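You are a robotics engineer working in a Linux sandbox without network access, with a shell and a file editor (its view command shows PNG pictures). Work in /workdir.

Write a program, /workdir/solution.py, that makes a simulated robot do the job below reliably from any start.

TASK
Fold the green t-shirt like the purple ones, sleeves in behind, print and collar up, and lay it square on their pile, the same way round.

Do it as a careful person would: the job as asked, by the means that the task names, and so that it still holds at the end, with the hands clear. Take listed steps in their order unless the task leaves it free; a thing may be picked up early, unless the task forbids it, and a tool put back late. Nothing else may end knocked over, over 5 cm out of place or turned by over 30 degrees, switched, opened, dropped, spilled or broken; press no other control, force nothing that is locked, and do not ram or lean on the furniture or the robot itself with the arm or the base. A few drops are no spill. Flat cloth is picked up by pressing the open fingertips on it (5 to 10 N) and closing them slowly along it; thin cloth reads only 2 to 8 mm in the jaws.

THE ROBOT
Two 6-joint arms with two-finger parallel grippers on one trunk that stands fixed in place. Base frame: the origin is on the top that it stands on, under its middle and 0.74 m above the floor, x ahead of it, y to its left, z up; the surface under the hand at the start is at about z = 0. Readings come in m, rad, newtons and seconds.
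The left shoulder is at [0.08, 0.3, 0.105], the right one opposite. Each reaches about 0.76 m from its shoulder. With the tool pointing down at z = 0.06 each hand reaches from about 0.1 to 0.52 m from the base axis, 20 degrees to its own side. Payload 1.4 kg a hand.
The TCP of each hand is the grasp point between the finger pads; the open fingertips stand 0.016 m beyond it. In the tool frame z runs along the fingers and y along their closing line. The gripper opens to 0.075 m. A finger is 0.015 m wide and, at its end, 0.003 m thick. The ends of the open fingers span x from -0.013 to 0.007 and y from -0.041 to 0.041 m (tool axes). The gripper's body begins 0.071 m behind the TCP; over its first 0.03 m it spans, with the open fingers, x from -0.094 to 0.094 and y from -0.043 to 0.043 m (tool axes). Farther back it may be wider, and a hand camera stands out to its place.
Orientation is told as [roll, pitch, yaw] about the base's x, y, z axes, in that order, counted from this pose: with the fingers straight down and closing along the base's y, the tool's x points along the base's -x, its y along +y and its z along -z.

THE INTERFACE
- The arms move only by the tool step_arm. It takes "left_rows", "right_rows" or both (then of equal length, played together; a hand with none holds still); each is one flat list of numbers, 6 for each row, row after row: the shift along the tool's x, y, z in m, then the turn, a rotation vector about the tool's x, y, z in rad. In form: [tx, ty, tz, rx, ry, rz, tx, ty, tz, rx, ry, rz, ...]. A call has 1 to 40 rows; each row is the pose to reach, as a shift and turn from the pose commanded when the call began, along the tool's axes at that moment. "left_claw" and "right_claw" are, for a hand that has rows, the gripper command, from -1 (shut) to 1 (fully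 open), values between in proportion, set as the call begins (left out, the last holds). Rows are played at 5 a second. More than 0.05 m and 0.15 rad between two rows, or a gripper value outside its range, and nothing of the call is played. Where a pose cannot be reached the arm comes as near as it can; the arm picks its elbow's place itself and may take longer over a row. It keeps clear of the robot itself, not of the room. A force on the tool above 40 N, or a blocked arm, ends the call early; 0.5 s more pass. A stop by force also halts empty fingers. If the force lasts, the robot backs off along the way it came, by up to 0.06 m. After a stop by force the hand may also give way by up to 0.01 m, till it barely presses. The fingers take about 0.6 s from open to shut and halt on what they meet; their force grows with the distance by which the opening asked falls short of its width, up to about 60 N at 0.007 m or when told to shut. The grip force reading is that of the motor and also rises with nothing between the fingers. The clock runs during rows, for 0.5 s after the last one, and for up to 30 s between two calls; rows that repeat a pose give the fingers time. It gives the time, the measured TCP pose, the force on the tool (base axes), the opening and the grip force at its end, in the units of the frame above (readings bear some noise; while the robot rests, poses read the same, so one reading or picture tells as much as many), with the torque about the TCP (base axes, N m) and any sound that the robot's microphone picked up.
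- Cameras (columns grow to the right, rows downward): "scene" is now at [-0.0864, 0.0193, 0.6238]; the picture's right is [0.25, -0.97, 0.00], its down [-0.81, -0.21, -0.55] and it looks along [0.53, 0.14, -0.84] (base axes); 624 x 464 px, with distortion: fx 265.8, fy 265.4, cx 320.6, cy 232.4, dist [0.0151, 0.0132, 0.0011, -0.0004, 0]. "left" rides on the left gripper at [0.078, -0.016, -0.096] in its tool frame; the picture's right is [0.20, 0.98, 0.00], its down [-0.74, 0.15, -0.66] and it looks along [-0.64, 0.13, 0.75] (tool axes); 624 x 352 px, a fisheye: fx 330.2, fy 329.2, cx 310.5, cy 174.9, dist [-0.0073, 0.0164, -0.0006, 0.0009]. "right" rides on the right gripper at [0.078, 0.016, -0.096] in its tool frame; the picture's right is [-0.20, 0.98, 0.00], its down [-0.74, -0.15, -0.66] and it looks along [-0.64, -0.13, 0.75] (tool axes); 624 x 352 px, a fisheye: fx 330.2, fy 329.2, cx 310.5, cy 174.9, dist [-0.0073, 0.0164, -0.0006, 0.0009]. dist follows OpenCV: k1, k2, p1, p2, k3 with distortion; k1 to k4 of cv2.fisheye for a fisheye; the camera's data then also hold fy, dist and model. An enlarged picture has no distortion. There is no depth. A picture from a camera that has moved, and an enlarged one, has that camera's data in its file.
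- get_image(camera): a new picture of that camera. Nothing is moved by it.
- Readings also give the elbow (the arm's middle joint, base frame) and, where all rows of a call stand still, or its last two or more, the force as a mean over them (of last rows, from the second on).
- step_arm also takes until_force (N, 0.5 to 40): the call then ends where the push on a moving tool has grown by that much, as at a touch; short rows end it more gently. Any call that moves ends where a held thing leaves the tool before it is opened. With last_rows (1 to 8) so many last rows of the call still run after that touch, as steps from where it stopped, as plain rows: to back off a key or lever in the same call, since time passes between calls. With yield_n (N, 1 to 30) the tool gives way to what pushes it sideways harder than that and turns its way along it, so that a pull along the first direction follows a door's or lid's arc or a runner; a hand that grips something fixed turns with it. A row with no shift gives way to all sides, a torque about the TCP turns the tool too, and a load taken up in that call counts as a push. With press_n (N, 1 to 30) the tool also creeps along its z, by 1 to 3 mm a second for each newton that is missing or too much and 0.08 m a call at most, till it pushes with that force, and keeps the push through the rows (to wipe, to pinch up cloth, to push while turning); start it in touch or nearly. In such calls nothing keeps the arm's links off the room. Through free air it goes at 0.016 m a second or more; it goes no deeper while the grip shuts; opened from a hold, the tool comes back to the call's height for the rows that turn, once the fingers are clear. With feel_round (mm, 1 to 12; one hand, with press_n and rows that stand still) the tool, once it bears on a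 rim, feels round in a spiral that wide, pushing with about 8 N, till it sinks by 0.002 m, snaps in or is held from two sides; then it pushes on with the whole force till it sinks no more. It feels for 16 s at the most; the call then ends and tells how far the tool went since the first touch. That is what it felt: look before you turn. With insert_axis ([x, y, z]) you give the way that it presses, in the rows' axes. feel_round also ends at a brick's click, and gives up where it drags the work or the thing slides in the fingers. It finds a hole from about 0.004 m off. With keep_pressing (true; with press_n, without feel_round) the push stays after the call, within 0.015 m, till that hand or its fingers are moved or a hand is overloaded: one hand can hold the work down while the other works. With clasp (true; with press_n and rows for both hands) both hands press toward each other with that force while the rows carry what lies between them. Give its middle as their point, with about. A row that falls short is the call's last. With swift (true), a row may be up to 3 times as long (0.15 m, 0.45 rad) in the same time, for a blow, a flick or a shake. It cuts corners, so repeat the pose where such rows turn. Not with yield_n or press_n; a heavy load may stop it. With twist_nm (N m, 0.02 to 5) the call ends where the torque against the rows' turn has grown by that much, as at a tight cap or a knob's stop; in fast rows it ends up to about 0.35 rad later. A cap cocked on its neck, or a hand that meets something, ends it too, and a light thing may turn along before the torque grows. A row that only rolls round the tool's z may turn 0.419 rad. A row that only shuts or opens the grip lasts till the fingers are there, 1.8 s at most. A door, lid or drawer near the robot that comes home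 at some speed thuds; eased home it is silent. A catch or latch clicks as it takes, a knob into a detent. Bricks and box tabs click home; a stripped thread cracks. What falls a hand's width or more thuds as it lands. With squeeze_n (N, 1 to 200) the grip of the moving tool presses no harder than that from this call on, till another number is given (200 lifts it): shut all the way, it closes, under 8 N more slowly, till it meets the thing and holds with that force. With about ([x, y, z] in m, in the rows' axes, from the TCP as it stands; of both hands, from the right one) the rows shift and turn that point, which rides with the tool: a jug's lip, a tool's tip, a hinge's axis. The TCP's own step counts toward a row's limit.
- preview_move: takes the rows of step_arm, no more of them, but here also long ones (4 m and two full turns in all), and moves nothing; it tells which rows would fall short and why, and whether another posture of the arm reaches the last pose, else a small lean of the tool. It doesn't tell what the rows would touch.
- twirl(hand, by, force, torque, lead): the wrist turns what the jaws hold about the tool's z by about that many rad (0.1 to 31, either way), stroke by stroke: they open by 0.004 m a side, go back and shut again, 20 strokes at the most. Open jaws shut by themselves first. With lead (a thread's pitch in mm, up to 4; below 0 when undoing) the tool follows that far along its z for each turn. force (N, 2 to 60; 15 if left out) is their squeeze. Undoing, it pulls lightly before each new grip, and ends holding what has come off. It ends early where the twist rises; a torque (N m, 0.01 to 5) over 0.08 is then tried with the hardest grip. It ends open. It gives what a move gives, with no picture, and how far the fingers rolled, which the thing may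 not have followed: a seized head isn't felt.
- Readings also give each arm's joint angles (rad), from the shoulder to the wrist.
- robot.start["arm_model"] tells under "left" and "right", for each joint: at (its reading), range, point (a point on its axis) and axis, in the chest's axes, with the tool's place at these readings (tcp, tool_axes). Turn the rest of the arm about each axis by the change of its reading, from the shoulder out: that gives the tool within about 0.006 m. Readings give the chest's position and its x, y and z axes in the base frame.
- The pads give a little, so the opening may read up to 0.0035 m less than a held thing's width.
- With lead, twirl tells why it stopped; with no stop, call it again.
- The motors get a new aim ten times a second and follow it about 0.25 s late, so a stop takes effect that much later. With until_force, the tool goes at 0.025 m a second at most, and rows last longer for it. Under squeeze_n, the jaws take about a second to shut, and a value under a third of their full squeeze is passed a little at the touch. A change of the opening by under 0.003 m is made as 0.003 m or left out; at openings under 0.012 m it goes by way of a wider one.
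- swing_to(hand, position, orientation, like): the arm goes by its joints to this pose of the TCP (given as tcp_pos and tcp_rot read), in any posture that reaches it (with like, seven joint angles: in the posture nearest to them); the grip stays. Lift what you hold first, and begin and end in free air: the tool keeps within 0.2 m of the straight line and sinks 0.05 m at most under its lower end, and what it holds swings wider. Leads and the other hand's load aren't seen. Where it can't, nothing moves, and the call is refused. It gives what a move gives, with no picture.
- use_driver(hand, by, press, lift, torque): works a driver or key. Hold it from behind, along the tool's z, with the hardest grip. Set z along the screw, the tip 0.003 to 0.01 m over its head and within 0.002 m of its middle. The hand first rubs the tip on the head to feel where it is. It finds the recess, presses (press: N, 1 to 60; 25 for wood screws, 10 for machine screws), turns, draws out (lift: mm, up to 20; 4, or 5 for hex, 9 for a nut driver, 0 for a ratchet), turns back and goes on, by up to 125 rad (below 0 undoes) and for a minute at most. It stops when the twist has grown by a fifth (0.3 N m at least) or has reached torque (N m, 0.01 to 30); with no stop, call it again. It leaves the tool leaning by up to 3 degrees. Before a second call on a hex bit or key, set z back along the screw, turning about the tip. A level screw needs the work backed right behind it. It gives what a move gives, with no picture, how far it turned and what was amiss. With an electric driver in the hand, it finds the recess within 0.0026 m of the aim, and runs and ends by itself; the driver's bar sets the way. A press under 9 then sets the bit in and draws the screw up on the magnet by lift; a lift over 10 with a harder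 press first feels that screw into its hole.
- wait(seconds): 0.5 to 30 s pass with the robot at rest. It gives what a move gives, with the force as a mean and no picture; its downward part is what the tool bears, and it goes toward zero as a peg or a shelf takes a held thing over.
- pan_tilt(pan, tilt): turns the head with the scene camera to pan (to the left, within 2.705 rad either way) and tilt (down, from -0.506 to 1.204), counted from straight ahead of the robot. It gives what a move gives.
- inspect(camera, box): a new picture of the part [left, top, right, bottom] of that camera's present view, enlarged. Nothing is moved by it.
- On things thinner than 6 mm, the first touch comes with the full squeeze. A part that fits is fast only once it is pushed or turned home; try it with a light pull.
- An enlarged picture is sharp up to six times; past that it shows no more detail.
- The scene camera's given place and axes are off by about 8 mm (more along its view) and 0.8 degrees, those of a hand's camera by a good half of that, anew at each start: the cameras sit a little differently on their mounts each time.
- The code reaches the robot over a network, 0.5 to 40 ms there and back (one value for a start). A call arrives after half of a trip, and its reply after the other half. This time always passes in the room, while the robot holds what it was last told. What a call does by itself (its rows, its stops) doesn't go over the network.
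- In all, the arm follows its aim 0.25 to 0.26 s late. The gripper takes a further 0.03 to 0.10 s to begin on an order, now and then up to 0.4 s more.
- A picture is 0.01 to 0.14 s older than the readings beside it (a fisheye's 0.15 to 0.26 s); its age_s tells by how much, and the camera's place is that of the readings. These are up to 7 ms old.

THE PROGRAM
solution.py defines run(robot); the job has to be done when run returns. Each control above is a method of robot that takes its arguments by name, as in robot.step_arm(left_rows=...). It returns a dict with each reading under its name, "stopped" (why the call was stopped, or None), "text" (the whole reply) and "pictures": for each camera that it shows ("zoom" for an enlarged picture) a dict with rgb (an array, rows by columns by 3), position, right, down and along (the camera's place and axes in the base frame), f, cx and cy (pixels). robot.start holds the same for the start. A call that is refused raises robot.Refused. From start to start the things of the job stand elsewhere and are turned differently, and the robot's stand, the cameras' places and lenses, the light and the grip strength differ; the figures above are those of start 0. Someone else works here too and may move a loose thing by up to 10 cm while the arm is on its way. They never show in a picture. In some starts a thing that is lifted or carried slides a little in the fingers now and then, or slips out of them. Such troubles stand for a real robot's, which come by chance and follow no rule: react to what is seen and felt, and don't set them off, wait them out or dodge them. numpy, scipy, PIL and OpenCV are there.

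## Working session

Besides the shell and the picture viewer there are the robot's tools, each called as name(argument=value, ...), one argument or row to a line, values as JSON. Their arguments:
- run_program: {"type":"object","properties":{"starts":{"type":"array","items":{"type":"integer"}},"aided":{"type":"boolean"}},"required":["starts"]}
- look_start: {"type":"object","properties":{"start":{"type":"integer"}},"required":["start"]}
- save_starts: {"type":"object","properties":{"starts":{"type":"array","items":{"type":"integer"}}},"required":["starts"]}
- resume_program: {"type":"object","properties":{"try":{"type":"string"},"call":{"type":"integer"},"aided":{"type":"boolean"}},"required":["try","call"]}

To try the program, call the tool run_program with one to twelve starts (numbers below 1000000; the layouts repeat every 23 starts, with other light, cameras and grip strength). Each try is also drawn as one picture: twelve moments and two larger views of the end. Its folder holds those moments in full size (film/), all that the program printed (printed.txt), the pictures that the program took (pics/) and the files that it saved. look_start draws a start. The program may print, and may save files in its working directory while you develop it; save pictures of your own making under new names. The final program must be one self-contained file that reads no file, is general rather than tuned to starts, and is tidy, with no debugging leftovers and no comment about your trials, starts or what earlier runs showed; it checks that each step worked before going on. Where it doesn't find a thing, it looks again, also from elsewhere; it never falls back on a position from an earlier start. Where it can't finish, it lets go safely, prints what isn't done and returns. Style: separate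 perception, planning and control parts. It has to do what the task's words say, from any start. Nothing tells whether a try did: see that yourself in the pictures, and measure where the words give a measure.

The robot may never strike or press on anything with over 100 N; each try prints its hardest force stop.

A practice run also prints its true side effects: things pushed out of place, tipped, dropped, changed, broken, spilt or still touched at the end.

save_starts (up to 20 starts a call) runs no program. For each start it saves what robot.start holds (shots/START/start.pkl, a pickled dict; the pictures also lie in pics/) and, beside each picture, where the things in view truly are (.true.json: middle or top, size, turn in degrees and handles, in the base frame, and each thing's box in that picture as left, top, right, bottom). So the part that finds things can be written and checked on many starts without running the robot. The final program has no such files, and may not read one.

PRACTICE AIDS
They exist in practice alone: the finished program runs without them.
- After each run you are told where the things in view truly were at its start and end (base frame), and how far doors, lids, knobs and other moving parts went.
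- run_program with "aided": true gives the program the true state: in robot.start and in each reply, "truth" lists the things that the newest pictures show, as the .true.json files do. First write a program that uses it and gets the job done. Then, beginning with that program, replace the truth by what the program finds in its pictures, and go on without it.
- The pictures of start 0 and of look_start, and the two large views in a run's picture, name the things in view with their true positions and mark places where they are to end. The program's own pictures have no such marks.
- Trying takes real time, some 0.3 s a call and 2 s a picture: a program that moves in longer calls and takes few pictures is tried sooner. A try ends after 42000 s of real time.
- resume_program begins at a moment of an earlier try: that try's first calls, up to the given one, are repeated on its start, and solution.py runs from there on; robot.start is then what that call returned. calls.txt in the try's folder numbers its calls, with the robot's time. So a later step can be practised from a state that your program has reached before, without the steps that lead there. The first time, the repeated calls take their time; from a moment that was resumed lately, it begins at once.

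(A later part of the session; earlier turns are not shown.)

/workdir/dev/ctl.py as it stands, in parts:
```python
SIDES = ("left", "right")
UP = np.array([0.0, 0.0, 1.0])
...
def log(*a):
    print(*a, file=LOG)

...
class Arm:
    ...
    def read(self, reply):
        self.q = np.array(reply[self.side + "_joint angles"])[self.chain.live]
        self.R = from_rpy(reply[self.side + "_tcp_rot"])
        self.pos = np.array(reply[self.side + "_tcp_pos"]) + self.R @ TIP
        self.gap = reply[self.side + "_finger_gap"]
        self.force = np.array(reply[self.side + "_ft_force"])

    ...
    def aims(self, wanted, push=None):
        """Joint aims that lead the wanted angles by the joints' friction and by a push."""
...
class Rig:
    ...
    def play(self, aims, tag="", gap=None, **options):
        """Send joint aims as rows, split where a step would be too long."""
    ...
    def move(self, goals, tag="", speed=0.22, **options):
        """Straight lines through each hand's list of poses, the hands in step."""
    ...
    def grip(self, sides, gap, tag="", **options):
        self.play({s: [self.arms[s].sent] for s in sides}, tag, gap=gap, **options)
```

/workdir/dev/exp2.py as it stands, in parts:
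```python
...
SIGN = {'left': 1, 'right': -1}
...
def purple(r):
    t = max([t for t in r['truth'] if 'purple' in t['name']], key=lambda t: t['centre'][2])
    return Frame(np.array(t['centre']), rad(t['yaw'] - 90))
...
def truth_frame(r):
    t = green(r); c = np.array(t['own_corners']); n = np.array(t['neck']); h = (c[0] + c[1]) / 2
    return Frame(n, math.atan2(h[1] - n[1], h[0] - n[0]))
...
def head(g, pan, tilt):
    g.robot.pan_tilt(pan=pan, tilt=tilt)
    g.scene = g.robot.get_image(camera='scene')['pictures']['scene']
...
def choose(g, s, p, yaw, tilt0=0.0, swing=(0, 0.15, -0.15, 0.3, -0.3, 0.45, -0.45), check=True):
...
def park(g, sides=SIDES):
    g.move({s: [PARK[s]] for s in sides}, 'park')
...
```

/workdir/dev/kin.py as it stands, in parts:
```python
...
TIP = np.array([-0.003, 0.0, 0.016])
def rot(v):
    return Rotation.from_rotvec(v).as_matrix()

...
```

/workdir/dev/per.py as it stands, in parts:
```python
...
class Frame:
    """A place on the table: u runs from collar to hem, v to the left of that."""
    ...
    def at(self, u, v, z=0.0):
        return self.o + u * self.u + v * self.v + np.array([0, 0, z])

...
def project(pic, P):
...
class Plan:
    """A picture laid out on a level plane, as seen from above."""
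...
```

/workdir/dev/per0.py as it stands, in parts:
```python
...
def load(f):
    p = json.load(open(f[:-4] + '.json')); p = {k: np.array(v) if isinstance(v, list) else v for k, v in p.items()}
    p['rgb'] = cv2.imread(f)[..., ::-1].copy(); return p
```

run_program(
  starts=[0,1,2,3,4,5,6,7,8,9,11,12],
  aided=true,
)

```text
start 0: the program ran to its end; ended at 41 s after 36 calls; force stops 0; side effects: none; picture: runs/011_start0/film.png
truly, at the start (base frame, m): green t-shirt middle [0.311, 0.027, 0.002], its own corners (two of the hem, then the upper outer ends) [[0.586, 0.185, 0.002], [0.554, -0.178, 0.003], [0.16, -0.235, 0.003], [0.209, 0.311, 0.003]], the middle of its top edge [0.088, 0.047, 0.002], 100% lying open; folded purple t-shirt middle [0.46, 0.408, 0.031], turned 89.0 degrees; folded purple t-shirt middle [0.454, 0.401, 0.01], turned 87.0 degrees
truly, at the end (base frame, m): green t-shirt middle [0.322, 0.049, 0.004], its own corners (two of the hem, then the upper outer ends) [[0.585, 0.179, 0.002], [0.557, -0.059, 0.02], [0.228, 0.062, 0.012], [0.212, 0.305, 0.001]], the middle of its top edge [0.097, 0.04, 0.002], 82% lying open; folded purple t-shirt middle [0.454, 0.401, 0.01], turned 87.0 degrees; folded purple t-shirt middle [0.46, 0.408, 0.031], turned 89.0 degrees
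ERR Blocked('stopped in row 5 (left hand): the held thing left the tool; the commanded pose is now the measured one')
365

start 1: the program ran to its end; ended at 79 s after 63 calls; force stops 0; side effects: night tee is still touched; picture: runs/011_start1/film.png
truly, at the start (base frame, m): green t-shirt middle [0.33, 0.027, 0.002], its own corners (two of the hem, then the upper outer ends) [[0.588, 0.212, 0.002], [0.591, -0.153, 0.003], [0.205, -0.248, 0.003], [0.201, 0.301, 0.003]], the middle of its top edge [0.106, 0.025, 0.002], 100% lying open; folded purple t-shirt middle [0.408, 0.405, 0.031], turned 99.0 degrees; folded purple t-shirt middle [0.403, 0.398, 0.01], turned 96.0 degrees
truly, at the end (base frame, m): green t-shirt middle [0.282, 0.031, 0.013], its own corners (two of the hem, then the upper outer ends) [[0.177, 0.185, 0.087], [0.503, 0.078, 0.007], [0.222, 0.039, 0.012], [0.208, -0.022, 0.019]], the middle of its top edge [0.116, 0.013, 0.002], 45% lying open; folded purple t-shirt middle [0.403, 0.398, 0.01], turned 96.0 degrees; folded purple t-shirt middle [0.408, 0.405, 0.031], turned 99.0 degrees
ERR Blocked("half: rm can: row 19 (row 19: the arm would meet the robot's body; short by 0.019 m and 0.0 rad) right hand out of reach, approached as far as the arm can: ")
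663

start 2: the program ran to its end; ended at 80 s after 66 calls; force stops 0; side effects: none; picture: runs/011_start2/film.png
truly, at the start (base frame, m): green t-shirt middle [0.317, -0.022, 0.002], its own corners (two of the hem, then the upper outer ends) [[0.589, 0.14, 0.002], [0.562, -0.223, 0.003], [0.169, -0.286, 0.003], [0.211, 0.261, 0.003]], the middle of its top edge [0.093, -0.005, 0.002], 100% lying open; folded purple t-shirt middle [0.393, 0.363, 0.031], turned 89.0 degrees; folded purple t-shirt middle [0.387, 0.357, 0.01], turned 86.0 degrees
truly, at the end (base frame, m): green t-shirt middle [0.319, -0.028, 0.008], its own corners (two of the hem, then the upper outer ends) [[0.539, 0.143, 0.002], [0.542, -0.21, 0.003], [0.208, 0.018, 0.012], [0.208, -0.06, 0.022]], the middle of its top edge [0.101, -0.011, 0.002], 62% lying open; folded purple t-shirt middle [0.387, 0.357, 0.01], turned 86.0 degrees; folded purple t-shirt middle [0.393, 0.363, 0.031], turned 89.0 degrees
ERR Blocked("half: rm can: row 19 (row 19: the arm would meet the robot's body; short by 0.016 m and 0.0 rad)")
624

start 3: the program ran to its end; ended at 76 s after 63 calls; force stops 0; side effects: none; picture: runs/011_start3/film.png
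truly, at the start (base frame, m): green t-shirt middle [0.299, 0.016, 0.002], its own corners (two of the hem, then the upper outer ends) [[0.581, 0.161, 0.002], [0.531, -0.2, 0.003], [0.136, -0.238, 0.003], [0.211, 0.306, 0.003]], the middle of its top edge [0.077, 0.047, 0.002], 100% lying open; folded purple t-shirt middle [0.432, 0.361, 0.031], turned 83.0 degrees; folded purple t-shirt middle [0.425, 0.356, 0.01], turned 80.0 degrees
truly, at the end (base frame, m): green t-shirt middle [0.255, -0.003, 0.009], its own corners (two of the hem, then the upper outer ends) [[0.478, -0.046, 0.002], [0.145, -0.138, 0.011], [0.194, 0.045, 0.012], [0.2, 0.037, 0.041]], the middle of its top edge [0.085, 0.041, 0.002], 46% lying open; folded purple t-shirt middle [0.425, 0.356, 0.01], turned 80.0 degrees; folded purple t-shirt middle [0.432, 0.361, 0.031], turned 83.0 degrees
ERR Blocked('stopped in row 21 (right hand): the held thing left the tool; the commanded pose is now the measured one')
642

start 4: the program ran to its end; ended at 72 s after 63 calls; force stops 0; side effects: none; picture: runs/011_start4/film.png
truly, at the start (base frame, m): green t-shirt middle [0.305, -0.035, 0.002], its own corners (two of the hem, then the upper outer ends) [[0.567, 0.145, 0.002], [0.563, -0.219, 0.003], [0.176, -0.308, 0.003], [0.181, 0.241, 0.003]], the middle of its top edge [0.081, -0.033, 0.002], 100% lying open; folded purple t-shirt middle [0.379, 0.356, 0.031], turned 83.0 degrees; folded purple t-shirt middle [0.372, 0.35, 0.01], turned 80.0 degrees
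truly, at the end (base frame, m): green t-shirt middle [0.329, -0.025, 0.008], its own corners (two of the hem, then the upper outer ends) [[0.59, 0.083, 0.017], [0.562, -0.07, 0.012], [0.265, -0.034, 0.017], [0.258, -0.006, 0.033]], the middle of its top edge [0.103, -0.027, 0.002], 60% lying open; folded purple t-shirt middle [0.372, 0.35, 0.01], turned 80.0 degrees; folded purple t-shirt middle [0.379, 0.356, 0.031], turned 83.0 degrees
ERR Blocked("half: arm can: row 22 (row 22: the arm would meet the robot's body; short by 0.029 m and 0.017 rad)")
634

start 5: the program ran to its end; ended at 12 s after 12 calls; force stops 1, the hardest at 56 N; side effects: night tee is still touched; picture: runs/011_start5/film.png
truly, at the start (base frame, m): green t-shirt middle [0.325, 0.017, 0.002], its own corners (two of the hem, then the upper outer ends) [[0.585, 0.199, 0.002], [0.584, -0.166, 0.003], [0.197, -0.257, 0.003], [0.198, 0.292, 0.003]], the middle of its top edge [0.101, 0.018, 0.002], 100% lying open; folded purple t-shirt middle [0.461, 0.394, 0.031], turned 88.0 degrees; folded purple t-shirt middle [0.455, 0.388, 0.01], turned 86.0 degrees
truly, at the end (base frame, m): green t-shirt middle [0.332, 0.017, 0.003], its own corners (two of the hem, then the upper outer ends) [[0.592, 0.187, 0.002], [0.557, -0.07, 0.015], [0.225, -0.252, 0.002], [0.206, 0.287, 0.002]], the middle of its top edge [0.108, 0.012, 0.002], 95% lying open; folded purple t-shirt middle [0.461, 0.394, 0.031], turned 88.0 degrees; folded purple t-shirt middle [0.455, 0.388, 0.01], turned 86.0 degrees
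ERR Blocked('stopped in row 10 (right hand): the force on the tool passed its limit at 56 N (the readings are from after the stop); the commanded pose is now the measured one')
122

start 6: the program ran to its end; ended at 74 s after 64 calls; force stops 0; side effects: night tee is still touched; picture: runs/011_start6/film.png
truly, at the start (base frame, m): green t-shirt middle [0.306, 0.006, 0.002], its own corners (two of the hem, then the upper outer ends) [[0.588, 0.153, 0.002], [0.539, -0.209, 0.003], [0.143, -0.249, 0.003], [0.216, 0.296, 0.003]], the middle of its top edge [0.084, 0.036, 0.002], 100% lying open; folded purple t-shirt middle [0.489, 0.35, 0.031], turned 86.0 degrees; folded purple t-shirt middle [0.483, 0.344, 0.01], turned 84.0 degrees
truly, at the end (base frame, m): green t-shirt middle [0.246, -0.022, 0.014], its own corners (two of the hem, then the upper outer ends) [[0.466, -0.061, 0.009], [0.153, -0.165, 0.09], [0.203, 0.041, 0.009], [0.18, -0.033, 0.021]], the middle of its top edge [0.082, 0.018, 0.002], 45% lying open; folded purple t-shirt middle [0.483, 0.344, 0.01], turned 84.0 degrees; folded purple t-shirt middle [0.489, 0.35, 0.031], turned 86.0 degrees
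ERR Blocked("half: rm can: row 19 (row 19: the arm would meet the robot's body; short by 0.027 m and 0.017 rad) right hand out of reach, approached as far as the arm can")
681

start 7: the program ran to its end; ended at 74 s after 63 calls; force stops 0; side effects: night tee is still touched; picture: runs/011_start7/film.png
truly, at the start (base frame, m): green t-shirt middle [0.304, 0.017, 0.002], its own corners (two of the hem, then the upper outer ends) [[0.573, 0.187, 0.002], [0.555, -0.177, 0.003], [0.164, -0.251, 0.003], [0.191, 0.298, 0.003]], the middle of its top edge [0.081, 0.028, 0.002], 100% lying open; folded purple t-shirt middle [0.362, 0.417, 0.031], turned 87.0 degrees; folded purple t-shirt middle [0.356, 0.411, 0.01], turned 84.0 degrees
truly, at the end (base frame, m): green t-shirt middle [0.25, 0.016, 0.013], its own corners (two of the hem, then the upper outer ends) [[0.395, -0.056, 0.002], [0.164, -0.071, 0.023], [0.238, -0.007, 0.017], [0.207, 0.288, 0.002]], the middle of its top edge [0.105, 0.017, 0.002], 48% lying open; folded purple t-shirt middle [0.356, 0.411, 0.01], turned 84.0 degrees; folded purple t-shirt middle [0.362, 0.417, 0.031], turned 87.0 degrees
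ERR Blocked("half: rm can: row 21 (row 21: the arm would meet the robot's body; short by 0.013 m and 0.0 rad)")
649

start 8: the program ran to its end; ended at 72 s after 63 calls; force stops 0; side effects: night tee is still touched; picture: runs/011_start8/film.png
truly, at the start (base frame, m): green t-shirt middle [0.315, 0.022, 0.002], its own corners (two of the hem, then the upper outer ends) [[0.59, 0.179, 0.002], [0.556, -0.184, 0.003], [0.162, -0.239, 0.003], [0.214, 0.307, 0.003]], the middle of its top edge [0.092, 0.043, 0.002], 100% lying open; folded purple t-shirt middle [0.396, 0.414, 0.031], turned 90.0 degrees; folded purple t-shirt middle [0.391, 0.408, 0.01], turned 87.0 degrees
truly, at the end (base frame, m): green t-shirt middle [0.261, 0.076, 0.012], its own corners (two of the hem, then the upper outer ends) [[0.187, 0.118, 0.062], [0.414, 0.164, 0.018], [0.304, -0.077, 0.032], [0.249, 0.295, 0.002]], the middle of its top edge [0.116, 0.038, 0.002], 46% lying open; folded purple t-shirt middle [0.391, 0.408, 0.01], turned 87.0 degrees; folded purple t-shirt middle [0.396, 0.414, 0.031], turned 90.0 degrees
ERR Blocked("half: rm can: row 22 (row 22: the arm would meet the robot's body; short by 0.018 m and 0.0 rad)")
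619

start 9: the program ran to its end; ended at 73 s after 63 calls; force stops 0; side effects: night tee is still touched; picture: runs/011_start9/film.png
truly, at the start (base frame, m): green t-shirt middle [0.317, 0.012, 0.002], its own corners (two of the hem, then the upper outer ends) [[0.586, 0.18, 0.002], [0.567, -0.184, 0.003], [0.176, -0.255, 0.003], [0.205, 0.293, 0.003]], the middle of its top edge [0.094, 0.024, 0.002], 100% lying open; folded purple t-shirt middle [0.444, 0.38, 0.031], turned 89.0 degrees; folded purple t-shirt middle [0.439, 0.374, 0.01], turned 87.0 degrees
truly, at the end (base frame, m): green t-shirt middle [0.266, -0.023, 0.012], its own corners (two of the hem, then the upper outer ends) [[0.338, -0.115, 0.026], [0.146, -0.114, 0.045], [0.206, 0.041, 0.009], [0.232, -0.048, 0.015]], the middle of its top edge [0.109, 0.026, 0.002], 39% lying open; folded purple t-shirt middle [0.439, 0.374, 0.01], turned 87.0 degrees; folded purple t-shirt middle [0.444, 0.38, 0.031], turned 89.0 degrees
ERR Blocked("half: rm can: row 22 (row 22: the arm would meet the robot's body; short by 0.03 m and 0.017 rad)")
646

start 11: the program ran to its end; ended at 72 s after 64 calls; force stops 0; side effects: night tee is still touched; picture: runs/011_start11/film.png
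truly, at the start (base frame, m): green t-shirt middle [0.325, -0.034, 0.002], its own corners (two of the hem, then the upper outer ends) [[0.572, 0.165, 0.002], [0.597, -0.199, 0.003], [0.217, -0.317, 0.003], [0.18, 0.231, 0.003]], the middle of its top edge [0.102, -0.05, 0.002], 100% lying open; folded purple t-shirt middle [0.433, 0.299, 0.031], turned 100.0 degrees; folded purple t-shirt middle [0.428, 0.291, 0.01], turned 97.0 degrees
truly, at the end (base frame, m): green t-shirt middle [0.27, -0.052, 0.013], its own corners (two of the hem, then the upper outer ends) [[0.494, -0.081, 0.005], [0.178, -0.206, 0.088], [0.203, 0.0, 0.011], [0.205, -0.067, 0.012]], the middle of its top edge [0.102, -0.04, 0.002], 45% lying open; folded purple t-shirt middle [0.428, 0.291, 0.01], turned 97.0 degrees; folded purple t-shirt middle [0.433, 0.299, 0.031], turned 100.0 degrees
ERR Blocked("half: arm can: row 19 (row 19: the arm would meet the robot's body; short by 0.018 m and 0.017 rad)")
563

start 12: the program ran to its end; ended at 74 s after 63 calls; force stops 0; side effects: none; picture: runs/011_start12/film.png
truly, at the start (base frame, m): green t-shirt middle [0.311, -0.006, 0.002], its own corners (two of the hem, then the upper outer ends) [[0.564, 0.186, 0.002], [0.577, -0.179, 0.003], [0.193, -0.284, 0.003], [0.174, 0.265, 0.003]], the middle of its top edge [0.087, -0.013, 0.002], 100% lying open; folded purple t-shirt middle [0.402, 0.392, 0.031], turned 112.0 degrees; folded purple t-shirt middle [0.399, 0.384, 0.01], turned 109.0 degrees
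truly, at the end (base frame, m): green t-shirt middle [0.32, 0.005, 0.007], its own corners (two of the hem, then the upper outer ends) [[0.548, 0.187, 0.002], [0.532, -0.14, 0.012], [0.246, 0.003, 0.02], [0.208, -0.007, 0.029]], the middle of its top edge [0.099, -0.002, 0.002], 65% lying open; folded purple t-shirt middle [0.399, 0.384, 0.01], turned 109.0 degrees; folded purple t-shirt middle [0.402, 0.392, 0.031], turned 112.0 degrees
ERR Blocked("half: rm can: row 19 (row 19: the arm would meet the robot's body; short by 0.01 m and 0.0 rad) right hand out of reach, approached as far as the arm can: r")
631
```

```bash
cd /workdir/dev; python3 tv.py 6 0.005 0.04,0.64,-0.27,0.27 0.55 011:4,5 2>&1 | tail -1; python3 tv.py 6 0.005 0.04,0.64,-0.25,0.25 0.62 011:-1; for k in 0 5; do grep -v "^ *err" ../runs/011_start$k/log.txt | grep -v -E "^(  File|    |Trace)" | tail -7 | cut -c1-190; done; for k in 1 2 3 4 6 7 8 9 11 12; do echo $k $(grep shut ../runs/011_start$k/log.txt | grep -o "gap [0-9.]*" | cut -c5-); done
```

```text
 down t=36.2  | l [0.5652 0.1802 0.0047] lead [-6, 26, 33, -60, 10, 15] F [10.9, -4.0, 10.6] gap 0.0261
 push t=37.4  | l [0.5634 0.1784 0.0039] lead [-2, 61, 32, 40, -3, 0] F [-4.9, 1.3, 7.9] gap 0.0261
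 shut t=38.3  | l [0.5626 0.1745 0.0038] lead [-4, 61, 32, 40, 12, -2] F [1.2, 0.0, 8.8] gap 0.0000
choose left [0.553 0.063 0.01 ] d 0.00 tilt 0.40
hem t=40.5 stopped in row 5 (left hand): the held thing left the tool; the commanded pose is now the measured one | l [0.5594 0.1277 0.0547] lead [137, 47, 156, -216, 92, 143] F [-0.7, 1.2, 
<run_path>.Blocked: stopped in row 5 (left hand): the held thing left the tool; the commanded pose is now the measured one

 down t=7.4  | r [ 0.5589 -0.1567  0.0145] lead [-16, 7, 35, -62, 16, -16] F [11.6, 5.1, 9.9] gap 0.0264
 push t=8.6  | r [ 0.557  -0.1562  0.0118] lead [-2, 56, 35, 42, -6, 0] F [-7.6, -3.0, 7.4] gap 0.0264
 shut t=9.5  | r [ 0.5553 -0.1539  0.0117] lead [-2, 56, 35, 38, 8, 0] F [-2.0, -0.1, 8.1] gap 0.0025
choose right [ 0.556 -0.042  0.018] d 0.00 tilt 0.48
hem t=12.4 stopped in row 10 (right hand): the force on the tool passed its limit at 56 N (the readings are from after the stop); the commanded pose is now the measured one | r [ 0.5441 -0.0
<run_path>.Blocked: stopped in row 10 (right hand): the force on the tool passed its limit at 56 N (the readings are from after the stop); the commanded pose is now the measured one

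1 0.0000 0.0012 0.0000 0.0024 0.0007 0.0000
2 0.0000 0.0038 0.0000 0.0020 0.0000 0.0000
3 0.0000 0.0032 0.0000 0.0022 0.0000 0.0007
4 0.0024 0.0018 0.0000 0.0017 0.0000 0.0000
6 0.0019 0.0000 0.0019 0.0000 0.0000 0.0016
7 0.0014 0.0032 0.0000 0.0000 0.0000 0.0018
8 0.0000 0.0017 0.0023 0.0000 0.0030 0.0000
9 0.0000 0.0014 0.0022 0.0018 0.0000 0.0018
11 0.0015 0.0000 0.0017 0.0000 0.0000 0.0017
12 0.0018 0.0018 0.0000 0.0018 0.0000 0.0000
```

View /workdir/pics/m.png

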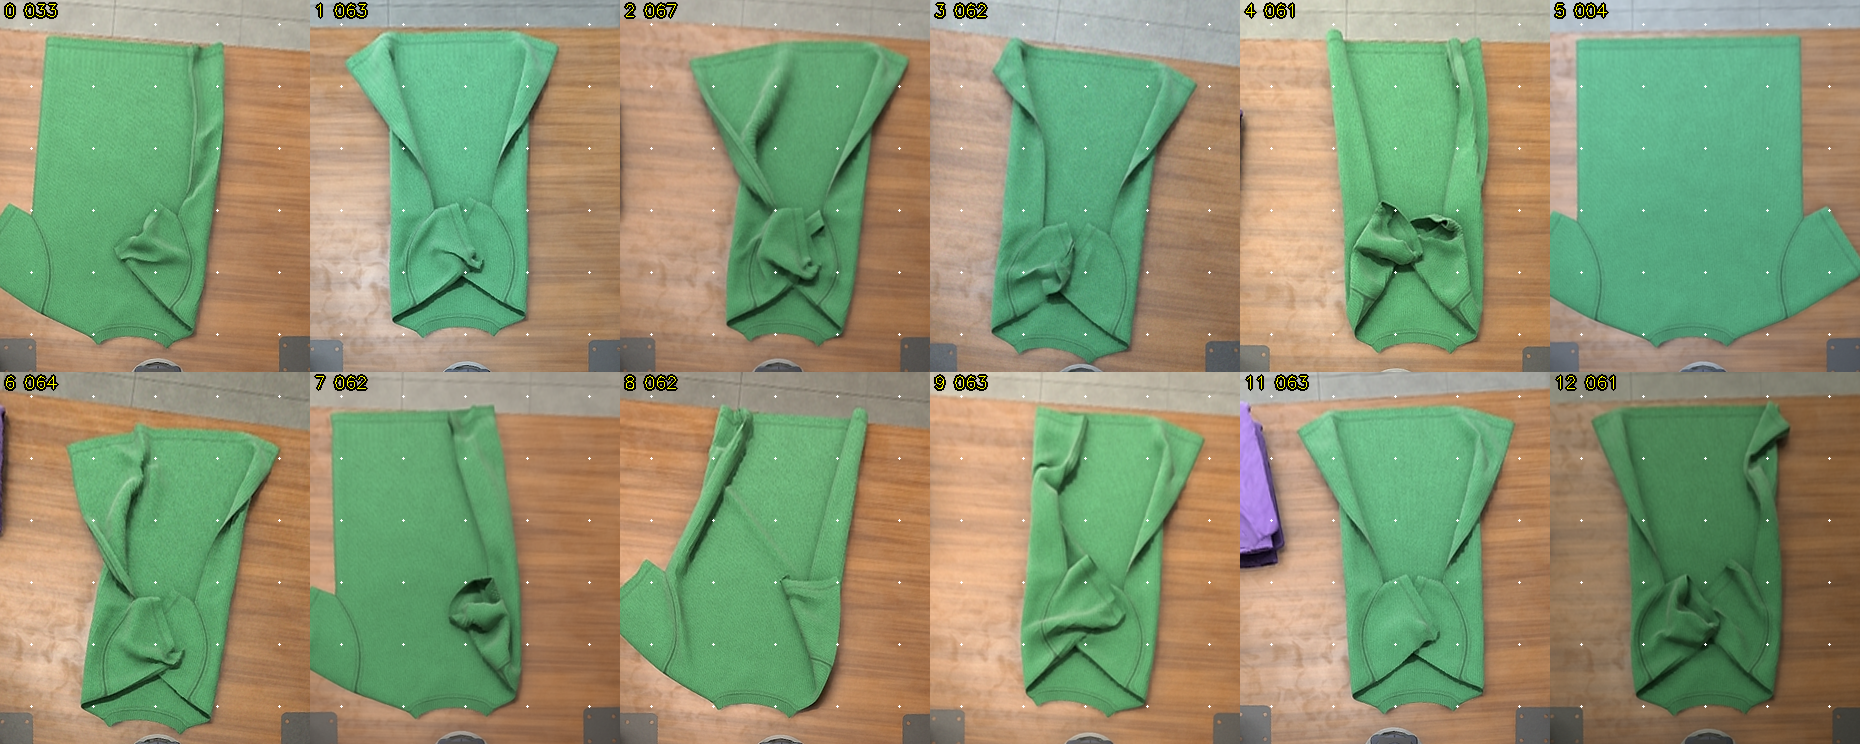

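```bash
cd /workdir/dev; grep -A1 -E "^(hem t| above| corr| down| push| shut)" ../runs/011_start5/log.txt | cut -c1-330 | grep -v "^--"; ls ../runs/011_start1/pics | grep png | tr '\n' ' '; cat > wm.py <<'EOF'
"""wrist montage: wm.py cols run/starts:idx"""
import sys,glob,os
from per0 import *
cols=int(sys.argv[1]); ims=[]
for a in sys.argv[2:]:
    run,_,sel=a.partition(':'); r,_,sts=run.partition('/')
    for st in sts.split(','):
        fs=[f for f in sorted(glob.glob('/workdir/runs/%s_start%s/pics/*.png'%(r,st))) if f.endswith(('left.png','right.png')) and not os.path.basename(f).startswith('000')]
        for x in sel.split(','):
            if int(x)>=len(fs): continue
            f=fs[int(x)]; im=cv2.imread(f)[60:352,130:500].copy()
            t=st+' '+os.path.basename(f)[:5]; cv2.putText(im,t,(4,16),0,0.55,(0,0,0),3); cv2.putText(im,t,(4,16),0,0.55,(0,255,255),1); ims.append(im)
while len(ims)%cols: ims.append(np.zeros_like(ims[0]))
cv2.imwrite('/workdir/pics/m.png',np.vstack([np.hstack(ims[i:i+cols]) for i in range(0,len(ims),cols)]))
EOF
python3 wm.py 4 011/1,2,4:0,1,2,3
```

```text
 above t=5.5  | r [ 0.5564 -0.1567  0.0255] lead [-9, -22, 17, -44, 13, 8] F [9.5, 3.0, 1.4] gap 0.0264
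      err r [-7.6  5.2 -0.5] 1deg
 corr t=6.3  | r [ 0.5598 -0.1573  0.0164] lead [-16, -22, 8, -23, 5, -14] F [14.5, 5.5, 2.2] gap 0.0264
      err r [-4.2  4.7 -1.6] 1deg
 down t=7.4  | r [ 0.5589 -0.1567  0.0145] lead [-16, 7, 35, -62, 16, -16] F [11.6, 5.1, 9.9] gap 0.0264
      err r [-5.1  5.2 15.5] 1deg
 push t=8.6  | r [ 0.557  -0.1562  0.0118] lead [-2, 56, 35, 42, -6, 0] F [-7.6, -3.0, 7.4] gap 0.0264
 shut t=9.5  | r [ 0.5553 -0.1539  0.0117] lead [-2, 56, 35, 38, 8, 0] F [-2.0, -0.1, 8.1] gap 0.0025
choose right [ 0.556 -0.042  0.018] d 0.00 tilt 0.48
hem t=12.4 stopped in row 10 (right hand): the force on the tool passed its limit at 56 N (the readings are from after the stop); the commanded pose is now the measured one | r [ 0.5441 -0.0495  0.0278] lead [11, -43, 115, -159, 33, 22] F [-8.4, -5.2, -1.7] gap 0.0022 stops so far: 1, the hardest at 56 N stopped in row 10 (right
Traceback (most recent call last):
000_left.png 000_right.png 000_scene.png 003_scene.png 004_zoom.png 008_right.png 018_zoom.png 023_right.png 033_zoom.png 037_left.png 047_zoom.png 052_left.png 062_zoom.png 063_zoom.png 069_left.png 070_right.png 
```

View /workdir/pics/m.png

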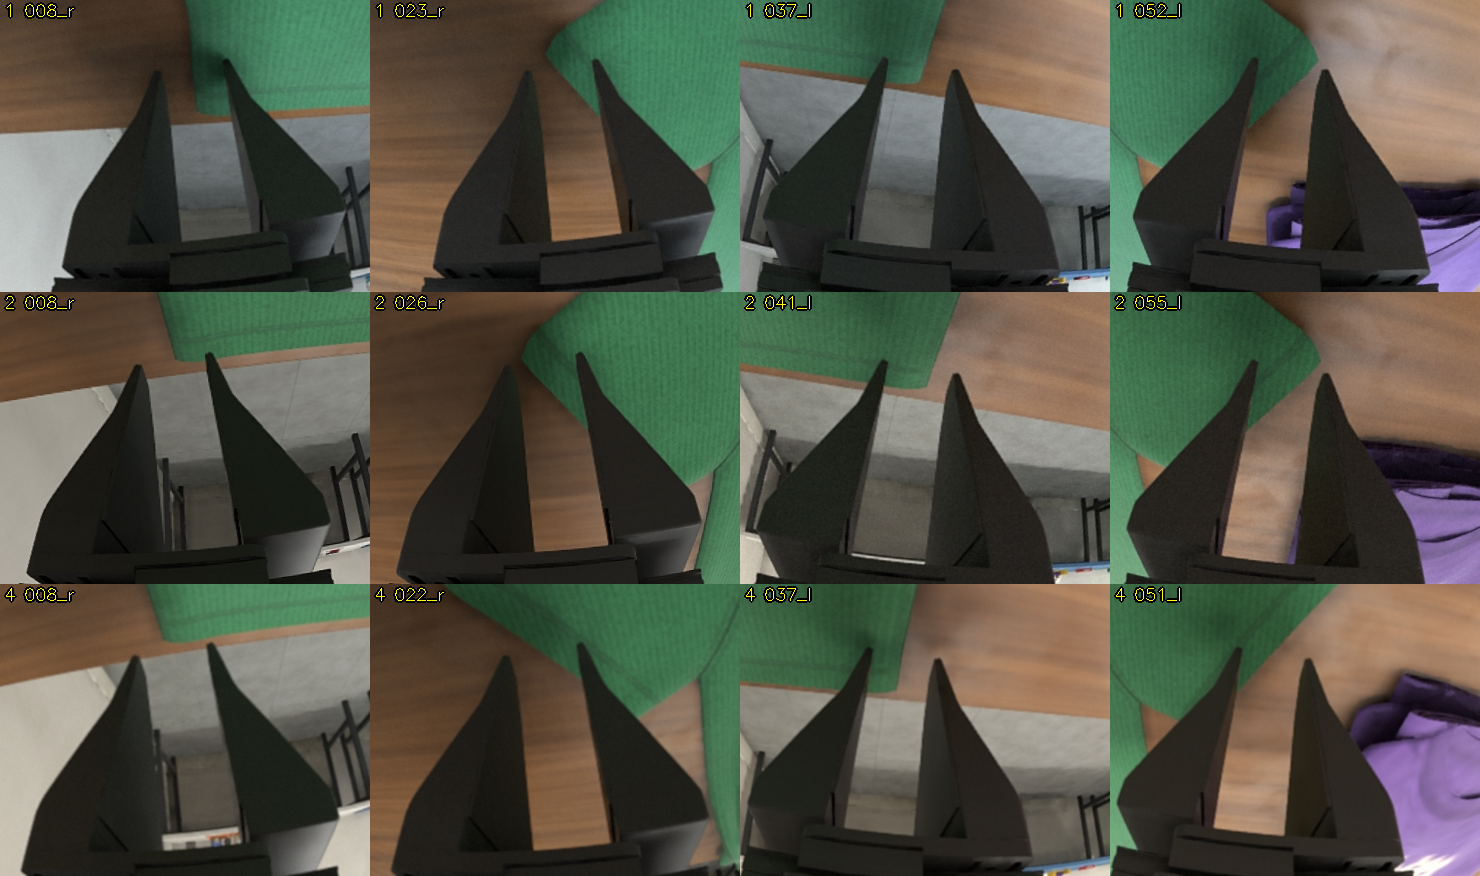

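```bash
cd /workdir/dev; cat >> per.py <<'EOF'

def fingertip_offset(pic, tcp, R, gap):
    """How far, in tool axes, the hand camera sits from its given place, told from where it shows the fingertips."""
    tips = tcp + np.array([[0.007, y * (gap / 2 + 0.0015), 0.016] for y in (-1, 1)]) @ R.T
    expected = project(pic, tips)
    value = cv2.GaussianBlur(np.asarray(pic["rgb"], np.float32).max(axis=2), (0, 0), 1.0)
    found = []
    for x, y in expected.astype(int):
        patch = value[y - 35:y + 45, x - 32:x + 32]
        dark = patch < 0.5 * (np.percentile(patch, 3) + np.median(patch[:25]))
        labels = cv2.connectedComponents(dark.astype(np.uint8))[1]
        rows, cols = np.nonzero(labels == np.bincount(labels[-1], minlength=2)[1:].argmax() + 1)
        if len(rows) == 0 or rows.min() == 0:
            return None
        found.append([x - 32 + cols[rows <= rows.min() + 3].mean(), y - 35 + rows.min()])
    miss = np.array(found) - expected
    if np.linalg.norm(miss[0] - miss[1]) > 10:
        return None
    dx, dy = miss.mean(axis=0) * np.linalg.norm(tips.mean(axis=0) - pic["position"]) / pic["f"]
    return -R.T @ (dx * np.asarray(pic["right"]) + dy * np.asarray(pic["down"]))
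EOF
cat > v3.py <<'EOF'
from kin import *
exec(open('per.py').read())
from per0 import load
import glob,os
for st in (0,1,2,3,4,6,7,8,9,11,12):
    out=[]
    for f in sorted(glob.glob(f'/workdir/runs/011_start{st}/pics/0*[tf]t.png')+glob.glob(f'/workdir/runs/011_start{st}/pics/0*ht.png'))[2:6]:
        p=load(f); sg=1 if 'left' in f else -1
        C=np.array([[0.2*sg,0.98,0],[-0.74,0.15*sg,-0.66],[-0.64,0.13*sg,0.75]]); W=np.array([p['right'],p['down'],p['along']])
        R=Rotation.from_matrix(W.T@C).as_matrix(); tcp=p['position']-R@[0.078,-0.016*sg,-0.096]
        o=fingertip_offset(p,tcp,R,0.026); out.append((f[-5],None if o is None else (o*1000).round(1).tolist()))
    print(st,out)
EOF
python3 v3.py
```

```text
0 [('t', [-0.2, -2.0, -0.5]), ('t', [-0.2, -2.0, -0.5]), ('t', [-2.0, 1.6, -2.0])]
1 [('t', None), ('t', [-0.1, -5.8, -1.1]), ('t', [-1.3, 2.0, -1.5]), ('t', [-1.3, 2.0, -1.5])]
2 [('t', [-0.9, 1.5, -0.5]), ('t', None), ('t', [2.3, 1.3, 1.7]), ('t', [2.1, 1.4, 1.6])]
3 [('t', [-0.4, 4.9, 0.5]), ('t', [-0.1, 5.0, 0.8]), ('t', [-0.3, -6.6, 0.9]), ('t', [-0.4, -6.6, 0.8])]
4 [('t', [-1.3, 1.7, -0.8]), ('t', [-1.4, 1.5, -0.9]), ('t', [0.9, 8.9, -0.8]), ('t', [1.7, 8.3, -0.0])]
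6 [('t', [-0.7, 2.7, -0.1]), ('t', None), ('t', [1.5, 0.3, 1.2]), ('t', [1.6, 0.3, 1.3])]
7 [('t', [-0.8, 2.3, -0.3]), ('t', [-2.0, 2.9, -1.2]), ('t', [-0.7, -2.4, -0.1]), ('t', [-0.9, -2.6, -0.3])]
8 [('t', [0.4, -0.6, 0.3]), ('t', [0.3, -0.8, 0.1]), ('t', None), ('t', None)]
9 [('t', [0.7, 2.0, 0.9]), ('t', [0.7, 2.0, 0.9]), ('t', [-2.0, 0.3, -1.7]), ('t', [-1.8, 0.2, -1.6])]
11 [('t', None), ('t', [-0.5, -1.6, -0.7]), ('t', [2.0, 3.8, 1.1]), ('t', None)]
12 [('t', [5.0, -2.6, 3.8]), ('t', [5.1, -2.7, 3.9]), ('t', [0.4, -0.9, 0.5]), ('t', [0.3, -1.0, 0.4])]
```

```bash
cd /workdir/dev; cat >> exp2.py <<'EOF'
def hand_view(g, s, z, yaw, size=0.06):
    arm = g.arms[s]; pic = dict(g.robot.get_image(camera=s)['pictures'][s])
    o = fingertip_offset(pic, arm.pos - arm.R @ TIP, arm.R, arm.gap)
    if not hasattr(arm, 'offs'): arm.offs = []
    if o is not None: arm.offs.append(o)
    if arm.offs: pic['position'] = pic['position'] + arm.R @ np.median(arm.offs, axis=0)
    return Plan(pic, Frame(arm.pos, yaw), (-size, size), (-size, size), z=z, cell=0.001)
EOF
cat > e7.py <<'EOF'
def main(robot):
    import json
    g = Rig(robot); g.F = F = truth_frame(robot.start); g.pile = purple(robot.start); rng = np.random.default_rng(); res = []
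    park(g); head(g, 0.1, 1.0)
    for u in (0.455, 0.42, 0.385, 0.35, 0.315, 0.28, 0.245):
      for s in SIDES:
        sg = SIGN[s]; arm = g.arms[s]
        V = dict(gap=rng.choice([0.026, 0.045]), out=rng.choice([0.008, 0.008, -0.008]), force=rng.choice([6, 11]), inc=rng.choice([-0.08, 0, 0.08]), tilt=rng.choice([0, 0.45]), slow=rng.choice([0, 0, 1]))
        try:
            p = F.at(u, sg * (0.1825 + V['out'] - V['gap'] / 2))
            R = choose(g, s, p, F.yaw, V['tilt'], swing=(0,), check=False); V['tilt'] = math.acos(-R[2, 2])
            R = rot(-sg * V['inc'] * F.u) @ R
            g.move({s: [(p + 0.05 * UP, R), (p + 0.028 * UP, R)]}, 'above', gap=V['gap'])
            P = hand_view(g, s, 0.005, F.yaw)
            band = P.green & (abs(P.U + 0.008) < 0.008)
            e = (sg * P.V[band]).max()
            p = arm.pos + sg * (e + V['out'] - V['gap'] / 2) * F.v; p[2] = 0
            g.move({s: [(p + 0.02 * UP, R)]}, 'corr')
            g.move({s: [(p - 0.001 * UP, R)]}, 'down', speed=0.04)
            g.play({s: arm.aims([arm.q], -V['force'] * UP)}, 'push')
            V['z'] = arm.pos[2]; V['F'] = arm.force[2]; V['inc_read'] = -sg * arm.R[2, 1]; a0 = arm.pos.copy()
            P = hand_view(g, s, arm.pos[2] - 0.01 * math.sin(V['tilt']) + 0.002, F.yaw)
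            band = P.green & (abs(P.U + 0.018) < 0.005)
            V['out_seen'] = V['gap'] / 2 - (sg * P.V[band]).max()
            if V['slow']:
                g.grip([s], 0.0, 'slow', squeeze_n=7)
            g.grip([s], 0.0, 'shut', squeeze_n=60)
            V['got'] = arm.gap; V['moved'] = sg * (arm.pos - a0) @ F.v; V['u'] = u; V['s'] = sg
            robot.get_image(camera=s)
            res.append({k: float(v) for k, v in V.items()}); json.dump(res, open('res.json', 'w'))
            g.grip([s], V['gap'], 'open', squeeze_n=200)
        except Exception as e:
            log('FAIL', repr(e)[:200])
        g.move({s: [(arm.pos + 0.04 * UP, arm.R)]}, 'up', gap=V['gap'], squeeze_n=200)
EOF
cat kin.py ctl.py per.py exp2.py e7.py > ../solution.py; python3 fake.py 0; grep FAIL /tmp/log.txt | head -3
```

```text
1
0 sim time 75.5000000000001
FAIL IndexError('index -1 is out of bounds for axis 0 with size 0')
FAIL IndexError('index -1 is out of bounds for axis 0 with size 0')
FAIL IndexError('index -1 is out of bounds for axis 0 with size 0')
```

run_program(
  starts=[0,1,2,3,4,5,6,7,8,9],
  aided=true,
)

```text
start 0: the program ran to its end; ended at 135 s after 146 calls; force stops 0; side effects: none; picture: runs/012_start0/film.png
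truly, at the start (base frame, m): green t-shirt middle [0.311, 0.027, 0.002], its own corners (two of the hem, then the upper outer ends) [[0.586, 0.185, 0.002], [0.554, -0.178, 0.003], [0.16, -0.235, 0.003], [0.209, 0.311, 0.003]], the middle of its top edge [0.088, 0.047, 0.002], 100% lying open; folded purple t-shirt middle [0.46, 0.408, 0.031], turned 89.0 degrees; folded purple t-shirt middle [0.454, 0.401, 0.01], turned 87.0 degrees
truly, at the end (base frame, m): green t-shirt middle [0.353, 0.03, 0.003], its own corners (two of the hem, then the upper outer ends) [[0.62, 0.162, -0.02], [0.563, -0.191, 0.002], [0.192, -0.215, 0.001], [0.297, 0.308, 0.001]], the middle of its top edge [0.137, 0.069, 0.002], 98% lying open; folded purple t-shirt middle [0.454, 0.401, 0.01], turned 87.0 degrees; folded purple t-shirt middle [0.46, 0.408, 0.031], turned 89.0 degrees
1277

start 1: the program ran to its end; ended at 132 s after 149 calls; force stops 0; side effects: none; picture: runs/012_start1/film.png
truly, at the start (base frame, m): green t-shirt middle [0.33, 0.027, 0.002], its own corners (two of the hem, then the upper outer ends) [[0.588, 0.212, 0.002], [0.591, -0.153, 0.003], [0.205, -0.248, 0.003], [0.201, 0.301, 0.003]], the middle of its top edge [0.106, 0.025, 0.002], 100% lying open; folded purple t-shirt middle [0.408, 0.405, 0.031], turned 99.0 degrees; folded purple t-shirt middle [0.403, 0.398, 0.01], turned 96.0 degrees
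truly, at the end (base frame, m): green t-shirt middle [0.369, 0.034, 0.003], its own corners (two of the hem, then the upper outer ends) [[0.6, 0.223, 0.003], [0.616, -0.139, 0.002], [0.26, -0.237, 0.001], [0.258, 0.301, 0.002]], the middle of its top edge [0.152, 0.03, 0.002], 98% lying open; folded purple t-shirt middle [0.403, 0.398, 0.01], turned 96.0 degrees; folded purple t-shirt middle [0.408, 0.405, 0.031], turned 99.0 degrees
1292

start 2: the program ran to its end; ended at 128 s after 147 calls; force stops 0; side effects: none; picture: runs/012_start2/film.png
truly, at the start (base frame, m): green t-shirt middle [0.317, -0.022, 0.002], its own corners (two of the hem, then the upper outer ends) [[0.589, 0.14, 0.002], [0.562, -0.223, 0.003], [0.169, -0.286, 0.003], [0.211, 0.261, 0.003]], the middle of its top edge [0.093, -0.005, 0.002], 100% lying open; folded purple t-shirt middle [0.393, 0.363, 0.031], turned 89.0 degrees; folded purple t-shirt middle [0.387, 0.357, 0.01], turned 86.0 degrees
truly, at the end (base frame, m): green t-shirt middle [0.36, -0.038, 0.003], its own corners (two of the hem, then the upper outer ends) [[0.621, 0.124, -0.006], [0.583, -0.233, 0.002], [0.245, -0.302, 0.001], [0.252, 0.239, 0.001]], the middle of its top edge [0.146, -0.031, 0.002], 98% lying open; folded purple t-shirt middle [0.387, 0.357, 0.01], turned 86.0 degrees; folded purple t-shirt middle [0.393, 0.363, 0.031], turned 89.0 degrees
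1230

start 3: the program ran to its end; ended at 122 s after 148 calls; force stops 0; side effects: none; picture: runs/012_start3/film.png
truly, at the start (base frame, m): green t-shirt middle [0.299, 0.016, 0.002], its own corners (two of the hem, then the upper outer ends) [[0.581, 0.161, 0.002], [0.531, -0.2, 0.003], [0.136, -0.238, 0.003], [0.211, 0.306, 0.003]], the middle of its top edge [0.077, 0.047, 0.002], 100% lying open; folded purple t-shirt middle [0.432, 0.361, 0.031], turned 83.0 degrees; folded purple t-shirt middle [0.425, 0.356, 0.01], turned 80.0 degrees
truly, at the end (base frame, m): green t-shirt middle [0.334, 0.011, 0.003], its own corners (two of the hem, then the upper outer ends) [[0.605, 0.145, 0.002], [0.534, -0.21, 0.007], [0.177, -0.231, 0.001], [0.273, 0.292, 0.002]], the middle of its top edge [0.122, 0.052, 0.002], 97% lying open; folded purple t-shirt middle [0.425, 0.356, 0.01], turned 80.0 degrees; folded purple t-shirt middle [0.432, 0.361, 0.031], turned 83.0 degrees
1252

start 4: the program ran to its end; ended at 133 s after 148 calls; force stops 0; side effects: none; picture: runs/012_start4/film.png
truly, at the start (base frame, m): green t-shirt middle [0.305, -0.035, 0.002], its own corners (two of the hem, then the upper outer ends) [[0.567, 0.145, 0.002], [0.563, -0.219, 0.003], [0.176, -0.308, 0.003], [0.181, 0.241, 0.003]], the middle of its top edge [0.081, -0.033, 0.002], 100% lying open; folded purple t-shirt middle [0.379, 0.356, 0.031], turned 83.0 degrees; folded purple t-shirt middle [0.372, 0.35, 0.01], turned 80.0 degrees
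truly, at the end (base frame, m): green t-shirt middle [0.34, -0.01, 0.003], its own corners (two of the hem, then the upper outer ends) [[0.602, 0.155, -0.004], [0.576, -0.206, 0.003], [0.211, -0.274, 0.001], [0.246, 0.261, 0.001]], the middle of its top edge [0.121, 0.002, 0.002], 100% lying open; folded purple t-shirt middle [0.372, 0.35, 0.01], turned 80.0 degrees; folded purple t-shirt middle [0.379, 0.356, 0.031], turned 83.0 degrees
1324

start 5: the program ran to its end; ended at 131 s after 142 calls; force stops 1, the hardest at 41 N; side effects: none; picture: runs/012_start5/film.png
truly, at the start (base frame, m): green t-shirt middle [0.325, 0.017, 0.002], its own corners (two of the hem, then the upper outer ends) [[0.585, 0.199, 0.002], [0.584, -0.166, 0.003], [0.197, -0.257, 0.003], [0.198, 0.292, 0.003]], the middle of its top edge [0.101, 0.018, 0.002], 100% lying open; folded purple t-shirt middle [0.461, 0.394, 0.031], turned 88.0 degrees; folded purple t-shirt middle [0.455, 0.388, 0.01], turned 86.0 degrees
truly, at the end (base frame, m): green t-shirt middle [0.312, 0.023, 0.005], its own corners (two of the hem, then the upper outer ends) [[0.589, 0.122, 0.002], [0.425, -0.199, 0.002], [0.213, -0.232, 0.002], [0.232, 0.308, 0.001]], the middle of its top edge [0.116, 0.042, 0.002], 89% lying open; folded purple t-shirt middle [0.455, 0.388, 0.01], turned 86.0 degrees; folded purple t-shirt middle [0.461, 0.394, 0.031], turned 88.0 degrees
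1400

start 6: the program ran to its end; ended at 120 s after 146 calls; force stops 0; side effects: none; picture: runs/012_start6/film.png
truly, at the start (base frame, m): green t-shirt middle [0.306, 0.006, 0.002], its own corners (two of the hem, then the upper outer ends) [[0.588, 0.153, 0.002], [0.539, -0.209, 0.003], [0.143, -0.249, 0.003], [0.216, 0.296, 0.003]], the middle of its top edge [0.084, 0.036, 0.002], 100% lying open; folded purple t-shirt middle [0.489, 0.35, 0.031], turned 86.0 degrees; folded purple t-shirt middle [0.483, 0.344, 0.01], turned 84.0 degrees
truly, at the end (base frame, m): green t-shirt middle [0.337, 0.021, 0.003], its own corners (two of the hem, then the upper outer ends) [[0.605, 0.168, 0.002], [0.556, -0.194, 0.002], [0.193, -0.228, 0.001], [0.272, 0.297, 0.001]], the middle of its top edge [0.12, 0.051, 0.002], 98% lying open; folded purple t-shirt middle [0.483, 0.344, 0.01], turned 84.0 degrees; folded purple t-shirt middle [0.489, 0.35, 0.031], turned 86.0 degrees
1213

start 7: the program ran to its end; ended at 139 s after 148 calls; force stops 0; side effects: night tee is still touched; picture: runs/012_start7/film.png
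truly, at the start (base frame, m): green t-shirt middle [0.304, 0.017, 0.002], its own corners (two of the hem, then the upper outer ends) [[0.573, 0.187, 0.002], [0.555, -0.177, 0.003], [0.164, -0.251, 0.003], [0.191, 0.298, 0.003]], the middle of its top edge [0.081, 0.028, 0.002], 100% lying open; folded purple t-shirt middle [0.362, 0.417, 0.031], turned 87.0 degrees; folded purple t-shirt middle [0.356, 0.411, 0.01], turned 84.0 degrees
truly, at the end (base frame, m): green t-shirt middle [0.312, 0.045, 0.003], its own corners (two of the hem, then the upper outer ends) [[0.575, 0.204, 0.005], [0.473, -0.133, 0.009], [0.185, -0.222, 0.002], [0.22, 0.319, 0.001]], the middle of its top edge [0.099, 0.055, 0.002], 94% lying open; folded purple t-shirt middle [0.356, 0.411, 0.01], turned 84.0 degrees; folded purple t-shirt middle [0.362, 0.417, 0.031], turned 87.0 degrees
1379

start 8: the program ran to its end; ended at 94 s after 101 calls; force stops 0; side effects: none; picture: runs/012_start8/film.png
truly, at the start (base frame, m): green t-shirt middle [0.315, 0.022, 0.002], its own corners (two of the hem, then the upper outer ends) [[0.59, 0.179, 0.002], [0.556, -0.184, 0.003], [0.162, -0.239, 0.003], [0.214, 0.307, 0.003]], the middle of its top edge [0.092, 0.043, 0.002], 100% lying open; folded purple t-shirt middle [0.396, 0.414, 0.031], turned 90.0 degrees; folded purple t-shirt middle [0.391, 0.408, 0.01], turned 87.0 degrees
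truly, at the end (base frame, m): green t-shirt middle [0.338, 0.024, 0.003], its own corners (two of the hem, then the upper outer ends) [[0.598, 0.175, 0.012], [0.564, -0.182, 0.002], [0.203, -0.228, 0.001], [0.261, 0.3, 0.001]], the middle of its top edge [0.12, 0.047, 0.002], 98% lying open; folded purple t-shirt middle [0.391, 0.408, 0.01], turned 87.0 degrees; folded purple t-shirt middle [0.396, 0.414, 0.031], turned 90.0 degrees
847

start 9: the program ran to its end; ended at 134 s after 148 calls; force stops 0; side effects: none; picture: runs/012_start9/film.png
truly, at the start (base frame, m): green t-shirt middle [0.317, 0.012, 0.002], its own corners (two of the hem, then the upper outer ends) [[0.586, 0.18, 0.002], [0.567, -0.184, 0.003], [0.176, -0.255, 0.003], [0.205, 0.293, 0.003]], the middle of its top edge [0.094, 0.024, 0.002], 100% lying open; folded purple t-shirt middle [0.444, 0.38, 0.031], turned 89.0 degrees; folded purple t-shirt middle [0.439, 0.374, 0.01], turned 87.0 degrees
truly, at the end (base frame, m): green t-shirt middle [0.354, 0.023, 0.003], its own corners (two of the hem, then the upper outer ends) [[0.608, 0.194, 0.002], [0.592, -0.164, 0.007], [0.255, -0.241, 0.001], [0.231, 0.296, 0.002]], the middle of its top edge [0.136, 0.021, 0.002], 98% lying open; folded purple t-shirt middle [0.439, 0.374, 0.01], turned 87.0 degrees; folded purple t-shirt middle [0.444, 0.38, 0.031], turned 89.0 degrees
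1254
```

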